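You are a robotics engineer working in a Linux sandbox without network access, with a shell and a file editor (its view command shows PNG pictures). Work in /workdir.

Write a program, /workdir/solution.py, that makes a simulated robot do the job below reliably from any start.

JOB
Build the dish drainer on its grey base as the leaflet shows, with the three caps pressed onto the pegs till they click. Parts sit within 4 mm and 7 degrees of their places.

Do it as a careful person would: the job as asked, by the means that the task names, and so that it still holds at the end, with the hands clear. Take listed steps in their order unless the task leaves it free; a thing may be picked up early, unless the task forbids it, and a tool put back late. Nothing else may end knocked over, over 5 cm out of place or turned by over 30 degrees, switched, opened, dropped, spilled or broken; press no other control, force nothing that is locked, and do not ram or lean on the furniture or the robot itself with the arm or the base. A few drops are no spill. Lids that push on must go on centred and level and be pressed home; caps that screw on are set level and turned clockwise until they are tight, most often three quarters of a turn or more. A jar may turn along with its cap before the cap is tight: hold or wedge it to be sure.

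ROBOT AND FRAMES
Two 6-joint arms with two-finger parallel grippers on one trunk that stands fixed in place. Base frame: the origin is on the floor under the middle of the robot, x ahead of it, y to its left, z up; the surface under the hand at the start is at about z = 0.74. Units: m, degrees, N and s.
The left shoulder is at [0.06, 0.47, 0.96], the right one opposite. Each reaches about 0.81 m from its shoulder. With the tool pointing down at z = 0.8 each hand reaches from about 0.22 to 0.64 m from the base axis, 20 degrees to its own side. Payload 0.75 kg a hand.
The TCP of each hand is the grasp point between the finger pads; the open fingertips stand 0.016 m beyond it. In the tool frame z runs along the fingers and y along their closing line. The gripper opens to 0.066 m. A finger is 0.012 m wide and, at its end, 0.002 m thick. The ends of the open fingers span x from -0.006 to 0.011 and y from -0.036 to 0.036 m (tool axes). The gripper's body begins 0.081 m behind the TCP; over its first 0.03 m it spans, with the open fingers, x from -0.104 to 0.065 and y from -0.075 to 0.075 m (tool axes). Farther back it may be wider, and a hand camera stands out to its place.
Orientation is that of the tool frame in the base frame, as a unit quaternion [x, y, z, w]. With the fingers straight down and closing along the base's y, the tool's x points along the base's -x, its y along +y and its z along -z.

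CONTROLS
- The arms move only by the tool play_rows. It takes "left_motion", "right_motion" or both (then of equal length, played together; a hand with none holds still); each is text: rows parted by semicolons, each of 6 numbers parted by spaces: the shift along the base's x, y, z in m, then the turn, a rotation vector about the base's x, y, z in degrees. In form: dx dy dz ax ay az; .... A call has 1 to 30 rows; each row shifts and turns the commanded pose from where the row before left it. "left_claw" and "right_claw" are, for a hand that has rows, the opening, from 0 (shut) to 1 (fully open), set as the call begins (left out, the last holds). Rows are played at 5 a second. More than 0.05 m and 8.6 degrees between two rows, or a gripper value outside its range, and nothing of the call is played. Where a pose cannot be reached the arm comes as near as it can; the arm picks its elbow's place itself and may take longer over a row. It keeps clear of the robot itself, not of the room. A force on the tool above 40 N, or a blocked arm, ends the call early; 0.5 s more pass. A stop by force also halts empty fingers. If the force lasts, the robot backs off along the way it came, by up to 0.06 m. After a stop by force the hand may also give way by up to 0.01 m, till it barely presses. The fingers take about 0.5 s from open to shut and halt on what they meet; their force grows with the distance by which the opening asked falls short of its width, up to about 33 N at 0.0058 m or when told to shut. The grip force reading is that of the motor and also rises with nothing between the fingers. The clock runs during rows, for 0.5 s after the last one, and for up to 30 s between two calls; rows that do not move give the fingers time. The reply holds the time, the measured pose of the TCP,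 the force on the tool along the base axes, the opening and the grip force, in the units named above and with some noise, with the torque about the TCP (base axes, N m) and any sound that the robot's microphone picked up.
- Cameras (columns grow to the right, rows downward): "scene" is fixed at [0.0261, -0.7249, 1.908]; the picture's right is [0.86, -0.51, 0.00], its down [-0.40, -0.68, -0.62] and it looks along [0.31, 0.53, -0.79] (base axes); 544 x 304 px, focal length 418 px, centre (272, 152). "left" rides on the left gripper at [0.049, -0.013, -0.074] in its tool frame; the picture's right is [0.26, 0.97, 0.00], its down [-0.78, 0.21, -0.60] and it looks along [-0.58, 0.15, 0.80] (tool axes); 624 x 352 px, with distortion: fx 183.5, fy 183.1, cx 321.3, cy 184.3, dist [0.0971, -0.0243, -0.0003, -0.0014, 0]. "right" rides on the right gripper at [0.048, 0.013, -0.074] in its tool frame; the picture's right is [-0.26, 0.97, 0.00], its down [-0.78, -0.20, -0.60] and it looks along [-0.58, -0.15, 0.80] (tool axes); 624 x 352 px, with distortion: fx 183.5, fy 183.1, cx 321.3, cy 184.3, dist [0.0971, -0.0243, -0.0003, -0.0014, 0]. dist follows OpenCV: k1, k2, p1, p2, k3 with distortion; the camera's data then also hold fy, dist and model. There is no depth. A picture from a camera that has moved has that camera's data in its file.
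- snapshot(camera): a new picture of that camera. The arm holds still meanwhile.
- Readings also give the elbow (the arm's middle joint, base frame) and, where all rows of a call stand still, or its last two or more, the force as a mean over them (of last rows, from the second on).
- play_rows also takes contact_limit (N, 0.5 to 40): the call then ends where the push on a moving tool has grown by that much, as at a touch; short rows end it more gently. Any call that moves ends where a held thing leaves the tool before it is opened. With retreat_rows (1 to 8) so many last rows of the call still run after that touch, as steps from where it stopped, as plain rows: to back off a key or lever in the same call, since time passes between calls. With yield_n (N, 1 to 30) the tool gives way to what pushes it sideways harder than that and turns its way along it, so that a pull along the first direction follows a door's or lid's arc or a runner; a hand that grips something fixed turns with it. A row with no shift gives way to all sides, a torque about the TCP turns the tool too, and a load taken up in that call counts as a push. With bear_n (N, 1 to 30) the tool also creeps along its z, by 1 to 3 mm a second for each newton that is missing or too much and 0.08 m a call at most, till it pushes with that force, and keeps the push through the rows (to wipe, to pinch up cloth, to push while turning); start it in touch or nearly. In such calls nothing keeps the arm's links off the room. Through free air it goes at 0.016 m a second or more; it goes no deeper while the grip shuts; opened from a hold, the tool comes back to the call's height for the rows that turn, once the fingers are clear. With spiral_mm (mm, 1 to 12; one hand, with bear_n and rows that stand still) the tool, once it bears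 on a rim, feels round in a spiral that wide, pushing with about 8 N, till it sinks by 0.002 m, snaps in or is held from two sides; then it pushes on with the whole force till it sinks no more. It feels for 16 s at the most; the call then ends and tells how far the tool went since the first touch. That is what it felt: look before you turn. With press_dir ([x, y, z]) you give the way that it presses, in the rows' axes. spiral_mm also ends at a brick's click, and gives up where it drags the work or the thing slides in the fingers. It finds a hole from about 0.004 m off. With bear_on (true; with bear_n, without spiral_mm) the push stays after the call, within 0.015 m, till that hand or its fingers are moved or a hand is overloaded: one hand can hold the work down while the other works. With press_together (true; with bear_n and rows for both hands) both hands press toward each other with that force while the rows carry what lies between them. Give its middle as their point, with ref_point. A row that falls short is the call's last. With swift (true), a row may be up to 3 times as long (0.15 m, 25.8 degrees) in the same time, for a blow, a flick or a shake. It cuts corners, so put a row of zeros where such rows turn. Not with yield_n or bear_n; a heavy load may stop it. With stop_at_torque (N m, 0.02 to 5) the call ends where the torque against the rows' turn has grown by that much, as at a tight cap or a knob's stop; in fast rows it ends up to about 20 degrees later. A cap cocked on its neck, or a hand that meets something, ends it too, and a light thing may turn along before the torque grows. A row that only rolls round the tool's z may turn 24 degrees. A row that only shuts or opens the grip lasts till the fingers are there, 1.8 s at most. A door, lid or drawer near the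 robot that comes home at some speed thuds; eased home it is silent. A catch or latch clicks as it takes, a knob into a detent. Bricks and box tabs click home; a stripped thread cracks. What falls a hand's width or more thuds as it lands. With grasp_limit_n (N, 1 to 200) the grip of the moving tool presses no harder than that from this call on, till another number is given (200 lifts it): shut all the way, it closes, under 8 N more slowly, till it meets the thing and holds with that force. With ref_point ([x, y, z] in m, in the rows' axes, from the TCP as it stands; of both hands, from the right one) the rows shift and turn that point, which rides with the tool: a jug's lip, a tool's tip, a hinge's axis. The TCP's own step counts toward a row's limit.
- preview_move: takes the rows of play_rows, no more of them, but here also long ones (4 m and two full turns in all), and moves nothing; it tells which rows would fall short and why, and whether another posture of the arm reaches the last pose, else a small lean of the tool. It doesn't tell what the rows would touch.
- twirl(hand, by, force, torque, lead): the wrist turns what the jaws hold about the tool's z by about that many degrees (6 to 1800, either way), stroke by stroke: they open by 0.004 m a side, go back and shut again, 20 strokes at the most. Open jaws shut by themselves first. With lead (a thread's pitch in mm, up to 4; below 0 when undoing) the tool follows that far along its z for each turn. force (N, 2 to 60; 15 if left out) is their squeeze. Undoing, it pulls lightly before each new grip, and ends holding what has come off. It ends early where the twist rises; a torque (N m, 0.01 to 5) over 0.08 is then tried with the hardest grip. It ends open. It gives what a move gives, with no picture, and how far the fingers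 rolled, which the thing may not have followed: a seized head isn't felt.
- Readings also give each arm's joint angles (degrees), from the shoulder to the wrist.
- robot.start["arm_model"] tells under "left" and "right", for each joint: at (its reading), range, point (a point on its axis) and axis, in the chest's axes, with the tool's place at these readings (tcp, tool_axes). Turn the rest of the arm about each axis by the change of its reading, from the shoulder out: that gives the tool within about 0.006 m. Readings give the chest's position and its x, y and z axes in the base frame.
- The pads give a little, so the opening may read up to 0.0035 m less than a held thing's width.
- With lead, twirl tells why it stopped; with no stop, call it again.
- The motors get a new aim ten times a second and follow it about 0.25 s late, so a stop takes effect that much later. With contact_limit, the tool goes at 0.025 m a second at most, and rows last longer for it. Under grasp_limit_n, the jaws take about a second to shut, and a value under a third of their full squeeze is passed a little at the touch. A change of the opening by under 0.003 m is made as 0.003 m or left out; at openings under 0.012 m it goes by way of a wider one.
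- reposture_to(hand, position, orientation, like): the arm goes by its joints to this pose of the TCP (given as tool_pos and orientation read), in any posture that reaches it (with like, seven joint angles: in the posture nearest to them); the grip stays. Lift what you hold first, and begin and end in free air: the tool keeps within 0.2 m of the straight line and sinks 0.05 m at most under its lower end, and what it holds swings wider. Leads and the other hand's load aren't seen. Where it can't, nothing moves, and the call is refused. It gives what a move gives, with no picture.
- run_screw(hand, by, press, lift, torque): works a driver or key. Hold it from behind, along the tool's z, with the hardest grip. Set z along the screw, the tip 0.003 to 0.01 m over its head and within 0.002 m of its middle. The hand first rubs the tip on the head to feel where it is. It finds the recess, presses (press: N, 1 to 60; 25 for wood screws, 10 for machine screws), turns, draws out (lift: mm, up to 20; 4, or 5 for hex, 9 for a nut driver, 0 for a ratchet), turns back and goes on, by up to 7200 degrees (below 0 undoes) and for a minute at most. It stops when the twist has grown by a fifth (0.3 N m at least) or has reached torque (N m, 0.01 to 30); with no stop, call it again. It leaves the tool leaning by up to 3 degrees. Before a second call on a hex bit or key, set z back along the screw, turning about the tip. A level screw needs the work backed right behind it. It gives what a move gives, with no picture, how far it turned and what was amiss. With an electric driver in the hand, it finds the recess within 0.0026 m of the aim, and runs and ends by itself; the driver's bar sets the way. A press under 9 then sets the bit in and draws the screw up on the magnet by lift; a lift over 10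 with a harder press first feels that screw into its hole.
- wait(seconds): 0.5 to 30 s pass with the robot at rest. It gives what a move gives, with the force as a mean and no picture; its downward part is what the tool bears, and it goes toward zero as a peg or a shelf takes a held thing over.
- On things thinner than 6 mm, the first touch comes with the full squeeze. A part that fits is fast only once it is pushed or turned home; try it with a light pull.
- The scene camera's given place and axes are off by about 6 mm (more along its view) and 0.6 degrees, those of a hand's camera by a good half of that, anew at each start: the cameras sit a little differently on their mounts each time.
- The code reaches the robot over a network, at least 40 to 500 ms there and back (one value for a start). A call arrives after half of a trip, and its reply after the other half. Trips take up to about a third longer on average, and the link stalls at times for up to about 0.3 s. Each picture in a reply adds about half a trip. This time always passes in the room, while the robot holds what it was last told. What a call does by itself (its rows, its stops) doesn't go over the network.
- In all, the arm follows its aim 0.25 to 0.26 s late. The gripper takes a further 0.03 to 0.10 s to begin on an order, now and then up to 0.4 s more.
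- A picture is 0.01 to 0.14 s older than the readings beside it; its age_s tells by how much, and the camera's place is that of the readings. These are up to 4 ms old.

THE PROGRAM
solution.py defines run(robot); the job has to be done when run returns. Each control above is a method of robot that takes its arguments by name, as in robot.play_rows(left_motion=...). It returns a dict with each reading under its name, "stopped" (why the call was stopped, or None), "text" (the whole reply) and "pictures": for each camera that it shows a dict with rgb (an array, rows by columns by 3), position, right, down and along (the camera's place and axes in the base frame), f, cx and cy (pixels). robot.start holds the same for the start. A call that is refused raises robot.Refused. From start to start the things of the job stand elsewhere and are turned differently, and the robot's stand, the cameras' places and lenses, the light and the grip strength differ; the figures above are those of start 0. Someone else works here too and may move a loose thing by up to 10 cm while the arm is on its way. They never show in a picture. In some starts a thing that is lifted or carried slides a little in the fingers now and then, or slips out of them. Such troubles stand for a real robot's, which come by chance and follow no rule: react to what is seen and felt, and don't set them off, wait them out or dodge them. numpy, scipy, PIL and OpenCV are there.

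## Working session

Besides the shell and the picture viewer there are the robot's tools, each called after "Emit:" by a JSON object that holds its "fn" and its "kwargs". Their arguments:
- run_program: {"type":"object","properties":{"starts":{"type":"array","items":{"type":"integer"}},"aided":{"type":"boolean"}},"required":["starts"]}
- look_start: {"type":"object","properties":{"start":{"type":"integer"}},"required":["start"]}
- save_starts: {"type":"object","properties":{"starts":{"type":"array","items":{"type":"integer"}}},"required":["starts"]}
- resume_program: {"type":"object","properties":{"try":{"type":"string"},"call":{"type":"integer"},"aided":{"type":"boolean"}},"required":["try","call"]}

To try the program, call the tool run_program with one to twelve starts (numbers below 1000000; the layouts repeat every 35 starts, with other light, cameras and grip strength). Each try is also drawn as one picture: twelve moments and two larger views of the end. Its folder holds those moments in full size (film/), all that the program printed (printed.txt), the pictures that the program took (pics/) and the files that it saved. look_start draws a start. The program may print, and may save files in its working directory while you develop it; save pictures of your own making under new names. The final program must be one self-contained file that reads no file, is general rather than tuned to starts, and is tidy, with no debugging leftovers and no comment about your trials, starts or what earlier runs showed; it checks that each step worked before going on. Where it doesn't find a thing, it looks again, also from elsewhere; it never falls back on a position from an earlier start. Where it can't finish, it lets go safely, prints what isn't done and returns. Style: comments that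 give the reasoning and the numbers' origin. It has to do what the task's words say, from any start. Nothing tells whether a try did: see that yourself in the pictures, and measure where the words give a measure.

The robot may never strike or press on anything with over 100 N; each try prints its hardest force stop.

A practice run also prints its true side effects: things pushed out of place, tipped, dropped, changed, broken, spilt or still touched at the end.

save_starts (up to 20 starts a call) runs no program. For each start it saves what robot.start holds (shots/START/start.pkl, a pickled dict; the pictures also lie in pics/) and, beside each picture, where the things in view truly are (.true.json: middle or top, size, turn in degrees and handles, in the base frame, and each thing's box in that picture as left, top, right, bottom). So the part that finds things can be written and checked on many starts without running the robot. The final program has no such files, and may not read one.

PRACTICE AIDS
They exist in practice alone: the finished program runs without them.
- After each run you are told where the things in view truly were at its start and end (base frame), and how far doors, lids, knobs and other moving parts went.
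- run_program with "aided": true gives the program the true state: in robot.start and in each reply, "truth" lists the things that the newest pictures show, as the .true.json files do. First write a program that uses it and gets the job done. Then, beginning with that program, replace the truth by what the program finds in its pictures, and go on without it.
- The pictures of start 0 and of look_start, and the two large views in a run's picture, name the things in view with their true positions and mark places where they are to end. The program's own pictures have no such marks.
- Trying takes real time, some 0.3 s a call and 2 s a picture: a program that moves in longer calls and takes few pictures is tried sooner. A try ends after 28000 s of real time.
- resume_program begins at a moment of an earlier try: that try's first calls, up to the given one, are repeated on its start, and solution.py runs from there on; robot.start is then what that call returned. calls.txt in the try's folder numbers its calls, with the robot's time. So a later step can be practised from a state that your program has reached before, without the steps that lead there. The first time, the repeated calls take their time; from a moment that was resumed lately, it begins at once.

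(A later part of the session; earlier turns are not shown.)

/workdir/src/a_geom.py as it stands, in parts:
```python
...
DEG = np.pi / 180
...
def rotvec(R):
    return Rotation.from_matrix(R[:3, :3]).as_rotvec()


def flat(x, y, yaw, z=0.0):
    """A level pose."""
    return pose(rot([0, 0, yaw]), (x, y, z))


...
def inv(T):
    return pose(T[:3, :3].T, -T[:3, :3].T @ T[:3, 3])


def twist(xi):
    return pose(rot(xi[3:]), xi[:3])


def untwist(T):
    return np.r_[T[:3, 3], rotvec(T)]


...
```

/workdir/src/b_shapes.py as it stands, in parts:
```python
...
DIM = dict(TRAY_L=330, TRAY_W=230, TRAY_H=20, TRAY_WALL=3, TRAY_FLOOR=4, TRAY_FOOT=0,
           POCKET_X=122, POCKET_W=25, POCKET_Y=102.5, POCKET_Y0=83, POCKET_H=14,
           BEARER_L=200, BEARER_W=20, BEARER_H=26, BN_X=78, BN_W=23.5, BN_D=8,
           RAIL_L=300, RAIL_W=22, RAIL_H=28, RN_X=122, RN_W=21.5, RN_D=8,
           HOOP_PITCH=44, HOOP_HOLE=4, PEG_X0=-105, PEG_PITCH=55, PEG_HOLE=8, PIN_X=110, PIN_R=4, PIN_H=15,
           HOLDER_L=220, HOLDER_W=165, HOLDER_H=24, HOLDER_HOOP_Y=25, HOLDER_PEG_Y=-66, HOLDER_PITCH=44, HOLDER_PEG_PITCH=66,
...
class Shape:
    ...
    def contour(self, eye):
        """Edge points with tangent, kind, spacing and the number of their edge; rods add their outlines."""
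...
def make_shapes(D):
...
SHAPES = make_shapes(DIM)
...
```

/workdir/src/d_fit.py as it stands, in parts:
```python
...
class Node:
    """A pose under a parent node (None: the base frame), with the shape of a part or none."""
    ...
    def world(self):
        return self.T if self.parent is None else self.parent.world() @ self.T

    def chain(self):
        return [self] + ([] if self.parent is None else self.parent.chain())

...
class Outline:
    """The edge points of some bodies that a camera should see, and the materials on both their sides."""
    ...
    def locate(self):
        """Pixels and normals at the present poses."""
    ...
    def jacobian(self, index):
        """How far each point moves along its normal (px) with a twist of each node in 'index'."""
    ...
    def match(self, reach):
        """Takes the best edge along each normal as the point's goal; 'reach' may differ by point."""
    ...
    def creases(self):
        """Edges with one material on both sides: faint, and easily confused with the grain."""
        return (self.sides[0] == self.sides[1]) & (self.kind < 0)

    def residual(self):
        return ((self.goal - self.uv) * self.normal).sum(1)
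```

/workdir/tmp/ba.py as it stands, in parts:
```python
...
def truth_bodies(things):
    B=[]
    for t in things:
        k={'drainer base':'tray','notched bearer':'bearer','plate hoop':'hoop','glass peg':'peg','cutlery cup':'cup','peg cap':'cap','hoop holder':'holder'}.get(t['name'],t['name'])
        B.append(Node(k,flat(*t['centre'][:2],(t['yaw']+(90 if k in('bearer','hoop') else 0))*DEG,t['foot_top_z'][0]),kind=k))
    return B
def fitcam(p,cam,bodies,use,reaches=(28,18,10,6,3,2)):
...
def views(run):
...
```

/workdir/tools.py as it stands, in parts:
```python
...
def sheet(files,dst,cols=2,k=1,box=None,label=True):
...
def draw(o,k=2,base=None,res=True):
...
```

View /workdir/tmp/a.png

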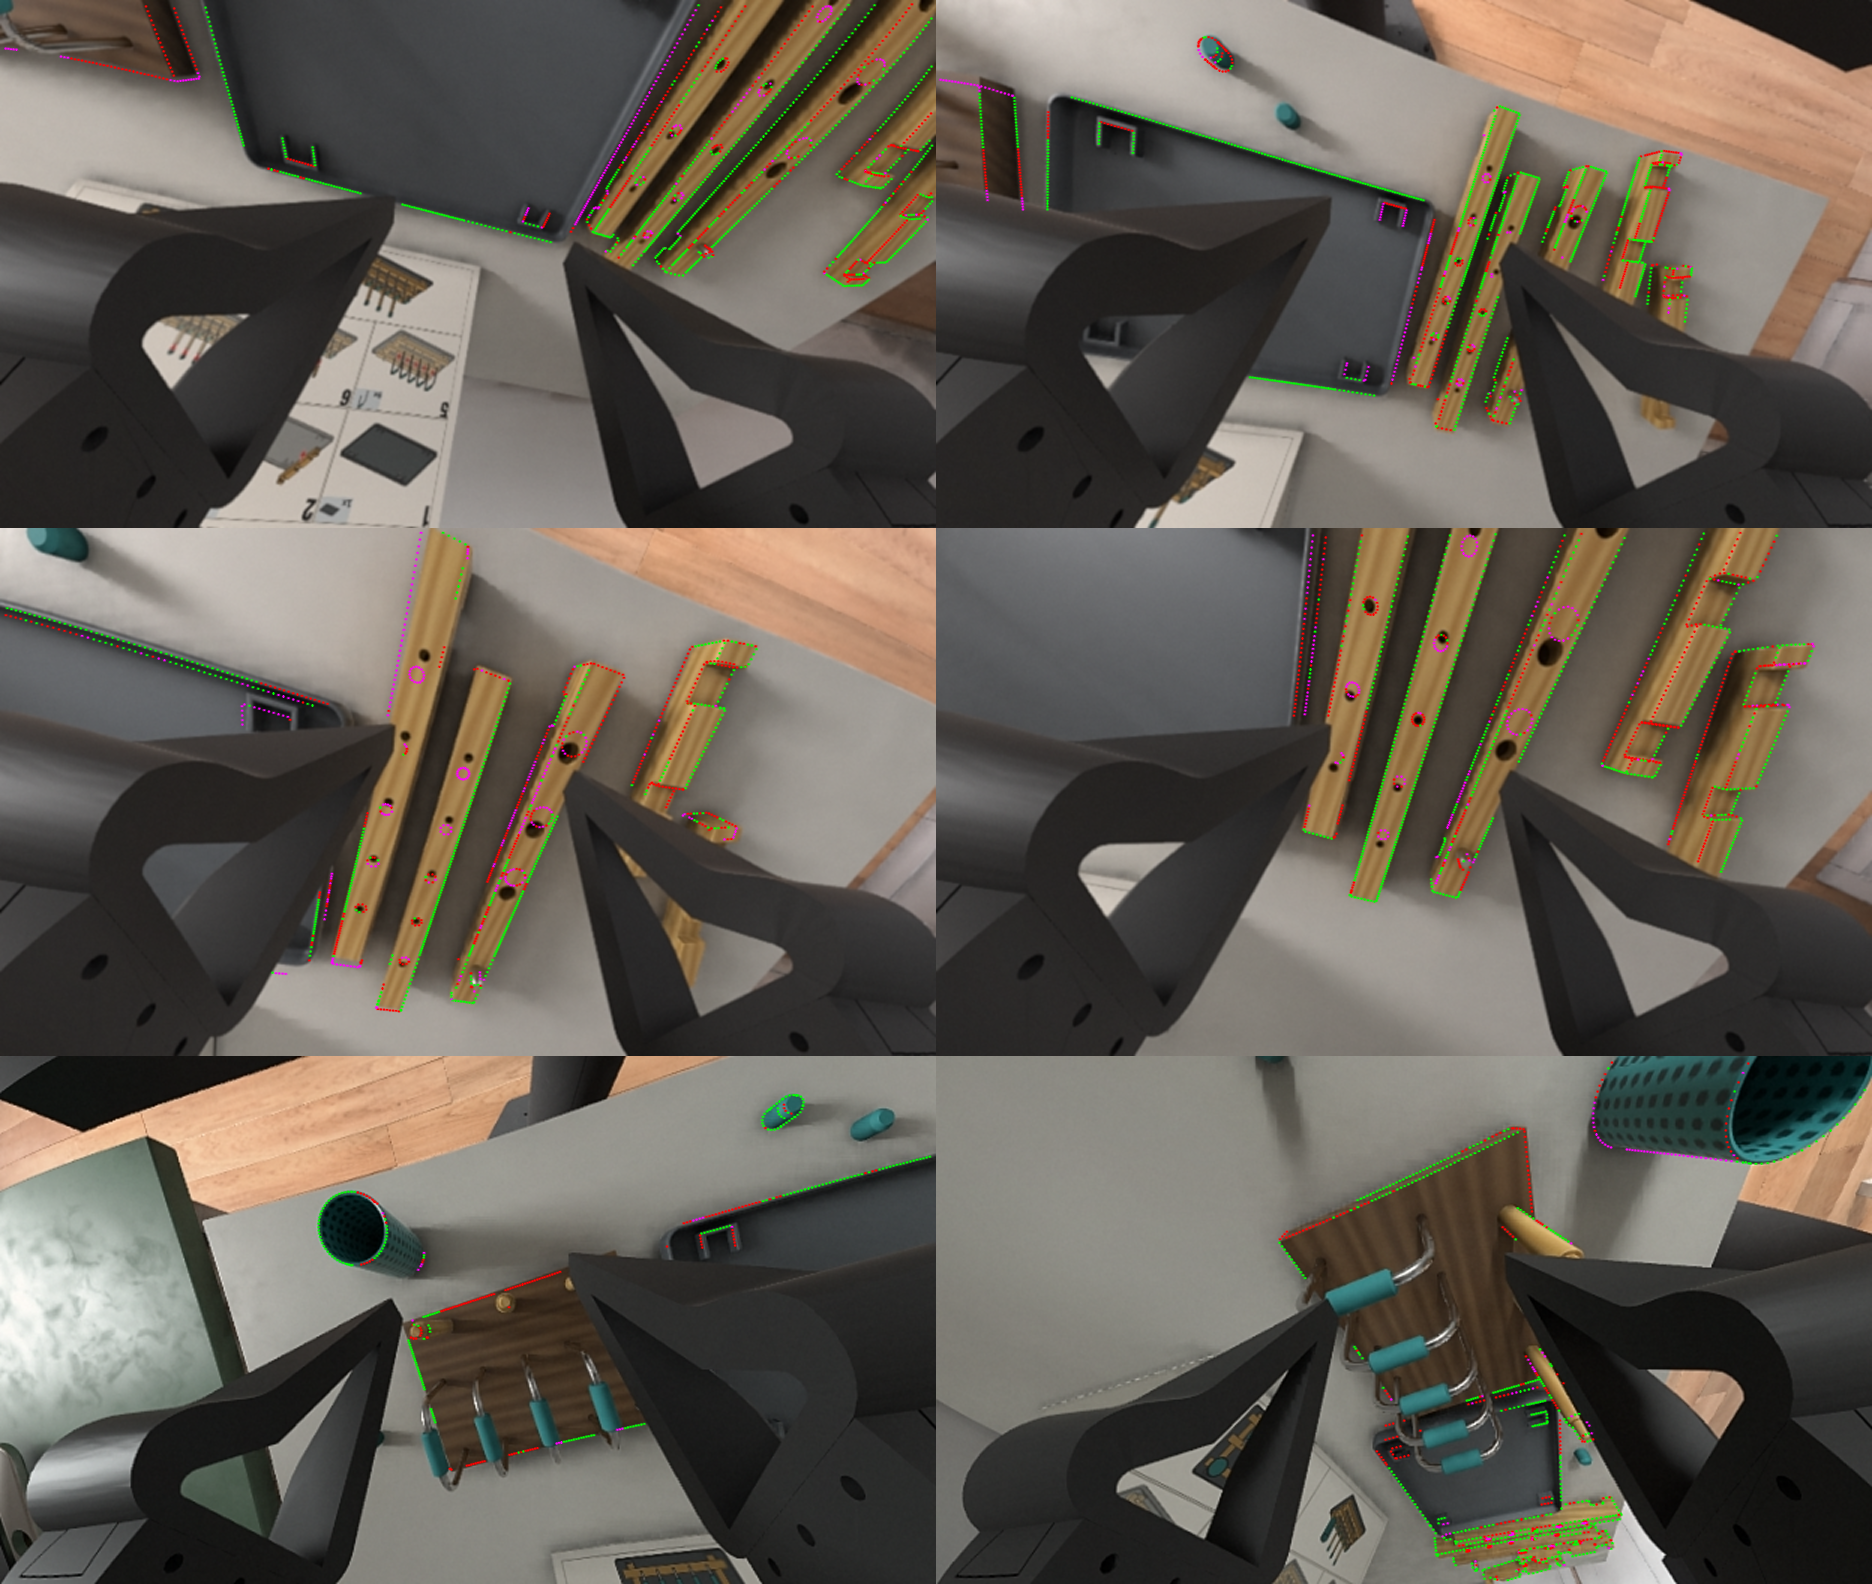

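```bash
cd /workdir; cat > tmp/ba2.py <<'E'
exec(open('/workdir/tmp/ba.py').read().split("if __name__")[0])
from scipy.spatial import cKDTree
def setdims(D,bodies):
    S=make_shapes(D); SHAPES.update(S)
    for b in bodies: b.shape=S[b.kind]
def bundle(V,bodies,prior,D,keys,reaches,intr=False,dimsig=3.,verbose=True,crease=.2):
    """V: views with 'cam','use','all'; prior: node -> (T0, sigma6)"""
    nodes=list(prior); index={n:i for i,n in enumerate(nodes)}; n6=6*len(nodes); D0=dict(D)
    for r in reaches:
        for v in V:
            o=v['o']=Outline(v['p'],v['cam'],v['use'],v['all'])
            if len(o.P)>3: o.locate(); o.match(r)
        SD=[make_shapes({**D,k:D[k]+1e-3}) for k in keys]; S0=make_shapes(D)
        for v in V:
            o=v['o']
            if len(o.P)<=3: continue
            dP=np.zeros((len(keys),len(o.P),3))
            for i,b in enumerate(o.bodies):
                m=o.owner==i
                if not m.any(): continue
                eye=(inv(b.world())@v['cam'].world())[:3,3]; P0=S0[b.kind].contour(eye)[0]; idx=cKDTree(P0).query(o.P[m])[1]
                for j,S in enumerate(SD):
                    P1=S[b.kind].contour(eye)[0]
                    if len(P1)==len(P0): dP[j,m]=(P1-P0)[idx]*1e3
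            v['dP']=dP
        for it in range(3):
            N=n6+len(keys)+4; H=np.zeros((N,N)); g=np.zeros(N); E=[]
            for v in V:
                o=v['o']
                if len(o.P)<=3: continue
                o.locate(); J=o.jacobian(index); e=o.residual(); c=max(.45,r/(2+it*1.5))
                Jd=np.zeros((len(e),len(keys)+4))
                for i,b in enumerate(o.bodies):
                    m=o.owner==i
                    gl=o.jacobian({b:0})[m,:3] if b not in o.camera.chain() else 0
                    Jd[m,:len(keys)]=np.einsum('knj,nj->nk',v['dP'][:,m],gl)
                p=o.picture; xy=(o.uv-p.centre); r2=((o.Xc[:,:2]/o.Xc[:,2:])**2).sum(1)
                Jd[:,-4]=(xy*o.normal).sum(1); Jd[:,-3:-1]=o.normal; Jd[:,-1]=(xy*o.normal).sum(1)*r2
                J=np.c_[J,Jd]
                w=o.strength*o.share/(1+(e/c)**2)**2/c**2*np.where(o.creases(),crease if r<4 else 0,1)
                H+=J.T@(J*w[:,None]); g+=J.T@(w*e); E.append(e[(o.strength>.3)&~o.creases()])
            for n,i in index.items():
                T0,s=prior[n]; sl=slice(6*i,6*i+6); H[sl,sl]+=np.diag(1/s**2); g[sl]-=untwist(inv(T0)@n.T)/s**2
            for j,k in enumerate(keys): H[n6+j,n6+j]+=1/dimsig**2; g[n6+j]-=(D[k]-D0[k])/dimsig**2
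            H[-4:,-4:]+=np.diag(1/np.array([.02,3,3,.02])**2) if intr else np.eye(4)*1e14
            d=np.linalg.solve(H,g)
            for n,i in index.items(): n.T=n.T@twist(d[6*i:6*i+6])
            for j,k in enumerate(keys):
                D[k]+=d[n6+j]
                for v in V:
                    if len(v['o'].P)>3: v['o'].P=v['o'].P+v['dP'][j]*d[n6+j]
            for v in V: p=v['p']; p.focal=p.focal*(1+d[-4]); p.centre=p.centre+d[-3:-1]; p.dist[0]+=d[-1]
        setdims(D,bodies); E=np.concatenate(E)
        if verbose: print('reach',r,'n',len(E),'mad %.3f'%np.median(abs(E)),'in %.2f'%(abs(E)<.7).mean())
    sd=np.sqrt(np.diag(np.linalg.inv(H)))
    if verbose: print(', '.join('%s=%.2f(%.2f)'%(k,D[k],sd[n6+j]) for j,k in enumerate(keys)),V[0]['p'].focal,V[0]['p'].centre,V[0]['p'].dist)
    return np.linalg.inv(H),index
if __name__=='__main__':
    D=dict(DIM); D.update(HOOP_PITCH=48,HOOP_HOLE=3.6,PEG_X0=-96,PEG_PITCH=55,PEG_HOLE=7.5,BN_X=77,HOLDER_L=220)
    things=json.load(open('shots/0/pics/000_scene.true.json'))['things']
    B=truth_bodies(things); B.append(Node('holder',flat(.5067,-.2212,-85*DEG,.74),kind='holder'))
    B.append(Node('cap',flat(.362,.097,0,.74),kind='cap')); setdims(D,B)
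    V=views('004_start0')[1:]+[v for v in views('005_start0') if 14<=v['i']+1<=22]
    prior={}
    for b in B: prior[b]=(b.T.copy(),np.r_[.0005,.0005,.0001,.0005,.0005,.4*DEG] if b.kind not in('hoop','peg') else np.r_[.0005,.0005,.0005,.02,.02,.01])
    for b in B[-2:]: prior[b][1][:2]=.005
    for v in V:
        if v['h']=='left': v['cam'].T=v['T']@twist(np.r_[.002,0,-.003,2*DEG,2*DEG,-2.5*DEG])@inv(v['T'])@v['p'].given
        v['use']=B; v['all']=B; fitcam(v['p'],v['cam'],B,[b for b in B if b.kind!='hoop'],(16,10,6)); prior[v['cam']]=(v['cam'].T.copy(),np.r_[[.01]*3,[.05]*3])
    keys=[k for k in D if k not in('TRAY_WALL','TRAY_FLOOR','POCKET_Y0','HOLDER_HOOP_Y','HOLDER_PEG_Y','HOLDER_PITCH','HOLDER_PEG_PITCH','RAIL_L','RAIL_H')]
    bundle(V,B,prior,D,keys,(8,6,5,4,3,3,2,2))
    for b in B: print(b.kind,(b.T[:3,3]*1000).round(1),(rotvec(b.T)/DEG).round(2))
    sheet([draw(V[i]['o'],1.5) for i in (6,7,19,23,24,25)],'tmp/a.png',2)
    pickle.dump((D,[(b.kind,b.T) for b in B]),open('tmp/ba0.pkl','wb'))
    bundle(V,B,prior,D,keys,(2,2),intr=True)
E
time python3 tmp/ba2.py
```

```text
reach 8 n 15467 mad 0.273 in 0.80
reach 6 n 15305 mad 0.227 in 0.85
reach 5 n 15036 mad 0.216 in 0.86
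reach 4 n 14959 mad 0.205 in 0.88
reach 3 n 15198 mad 0.202 in 0.89
reach 3 n 15049 mad 0.196 in 0.90
reach 2 n 14602 mad 0.180 in 0.91
reach 2 n 14967 mad 0.185 in 0.90
TRAY_L=323.47(0.22), TRAY_W=226.33(0.14), TRAY_H=20.25(0.15), TRAY_FOOT=-0.16(0.10), POCKET_X=120.05(0.08), POCKET_W=25.09(0.07), POCKET_Y=102.99(0.07), POCKET_H=13.87(0.14), BEARER_L=199.72(0.15), BEARER_W=19.48(0.09), BEARER_H=25.72(0.10), BN_X=76.12(0.08), BN_W=23.16(0.11), BN_D=7.99(0.09), RAIL_W=22.14(0.02), RN_X=120.16(0.09), RN_W=21.01(0.17), RN_D=7.11(0.08), HOOP_PITCH=48.01(0.03), HOOP_HOLE=3.03(0.02), PEG_X0=-96.19(0.09), PEG_PITCH=60.12(0.05), PEG_HOLE=7.23(0.03), PIN_X=109.38(0.17), PIN_R=2.62(0.12), PIN_H=15.00(3.00), HOLDER_L=219.84(0.26), HOLDER_W=164.60(0.20), HOLDER_H=23.74(0.13), HOOP_SPAN=76.67(0.23), HOOP_H=91.65(0.30), WIRE_R=2.62(0.04), BEND_R=17.54(0.36), SLEEVE_R=6.39(0.06), SLEEVE_L=31.70(0.29), PEG_R=7.13(0.06), PEG_H=108.52(0.48), TIP_R=4.55(0.14), TIP_H=11.99(0.44), CAP_R=8.89(0.04), CAP_H=18.05(0.22), CAP_TOP=5.90(0.12), CAP_SIDE=14.49(0.20), CUP_R=27.19(0.09), CUP_R0=27.50(3.00), CUP_H=88.89(0.29) [183.50000004 183.10000004] [321.3 184.3] [ 0.0971 -0.0243 -0.0003 -0.0014  0.    ]
tray [516.6  91.7 740. ] [-1.000e-02 -0.000e+00 -8.861e+01]
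bearer [489.  570.4 740. ] [-0.    0.   19.86]
bearer [389.8 482.5 740. ] [0.   0.   8.01]
hoop rail [449.5 292.7 740. ] [-0.   -0.03 -1.28]
hoop rail [498.3 336.5 740. ] [ 0.01  0.01 -0.02]
peg rail [475.  400.2 739.9] [ 0.02  0.01 -0.05]
hoop [ 523.2 -131.   745.3] [-0.09 -0.04  4.62]
hoop [ 527.  -174.9  745.2] [-0.03  0.31  5.31]
hoop [ 531.8 -218.9  745. ] [-0.11 -0.3   5.27]
hoop [ 535.6 -261.9  744.8] [ 0.45 -0.24  5.19]
hoop [ 540.  -306.2  744.7] [0.17 0.25 5.33]
peg [ 432.9 -161.   744.9] [  0.16  -0.17 -85.  ]
peg [ 439.  -227.3  744.9] [-0.0e+00  8.0e-02 -8.5e+01]
peg [ 445.  -293.2  745.2] [ -0.16  -0.13 -85.  ]
cup [ 356.3 -331.   740. ] [  -0.   -0. -171.]
cap [332.9  34.2 740. ] [ -0.   0. -47.]
holder [ 504.1 -221.4  740. ] [ 1.000e-02 -0.000e+00 -8.471e+01]
cap [363.  97. 740.] [-0.  0. -0.]
reach 2 n 15007 mad 0.186 in 0.90
reach 2 n 14854 mad 0.183 in 0.91
TRAY_L=323.08(0.23), TRAY_W=226.18(0.14), TRAY_H=20.43(0.15), TRAY_FOOT=0.33(0.14), POCKET_X=119.99(0.08), POCKET_W=25.10(0.07), POCKET_Y=102.88(0.08), POCKET_H=13.97(0.14), BEARER_L=199.67(0.15), BEARER_W=19.48(0.09), BEARER_H=25.73(0.11), BN_X=76.10(0.08), BN_W=23.16(0.11), BN_D=8.00(0.10), RAIL_W=22.15(0.02), RN_X=120.13(0.09), RN_W=20.99(0.17), RN_D=7.10(0.08), HOOP_PITCH=48.01(0.03), HOOP_HOLE=3.03(0.02), PEG_X0=-96.23(0.09), PEG_PITCH=60.10(0.05), PEG_HOLE=7.22(0.03), PIN_X=109.35(0.17), PIN_R=2.59(0.12), PIN_H=15.00(3.00), HOLDER_L=219.79(0.26), HOLDER_W=164.42(0.20), HOLDER_H=23.78(0.13), HOOP_SPAN=76.48(0.23), HOOP_H=91.66(0.30), WIRE_R=2.63(0.04), BEND_R=17.61(0.36), SLEEVE_R=6.40(0.06), SLEEVE_L=31.54(0.29), PEG_R=7.14(0.06), PEG_H=108.32(0.49), TIP_R=4.58(0.14), TIP_H=11.80(0.45), CAP_R=8.86(0.04), CAP_H=18.10(0.22), CAP_TOP=5.89(0.12), CAP_SIDE=14.59(0.20), CUP_R=27.21(0.10), CUP_R0=27.50(3.00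), CUP_H=88.61(0.30) [183.98926684 183.58820031] [321.35942409 184.07238005] [ 0.0966885 -0.0243    -0.0003    -0.0014     0.       ]
real	0m38.536s
user	0m48.308s
sys	0m0.555s
```

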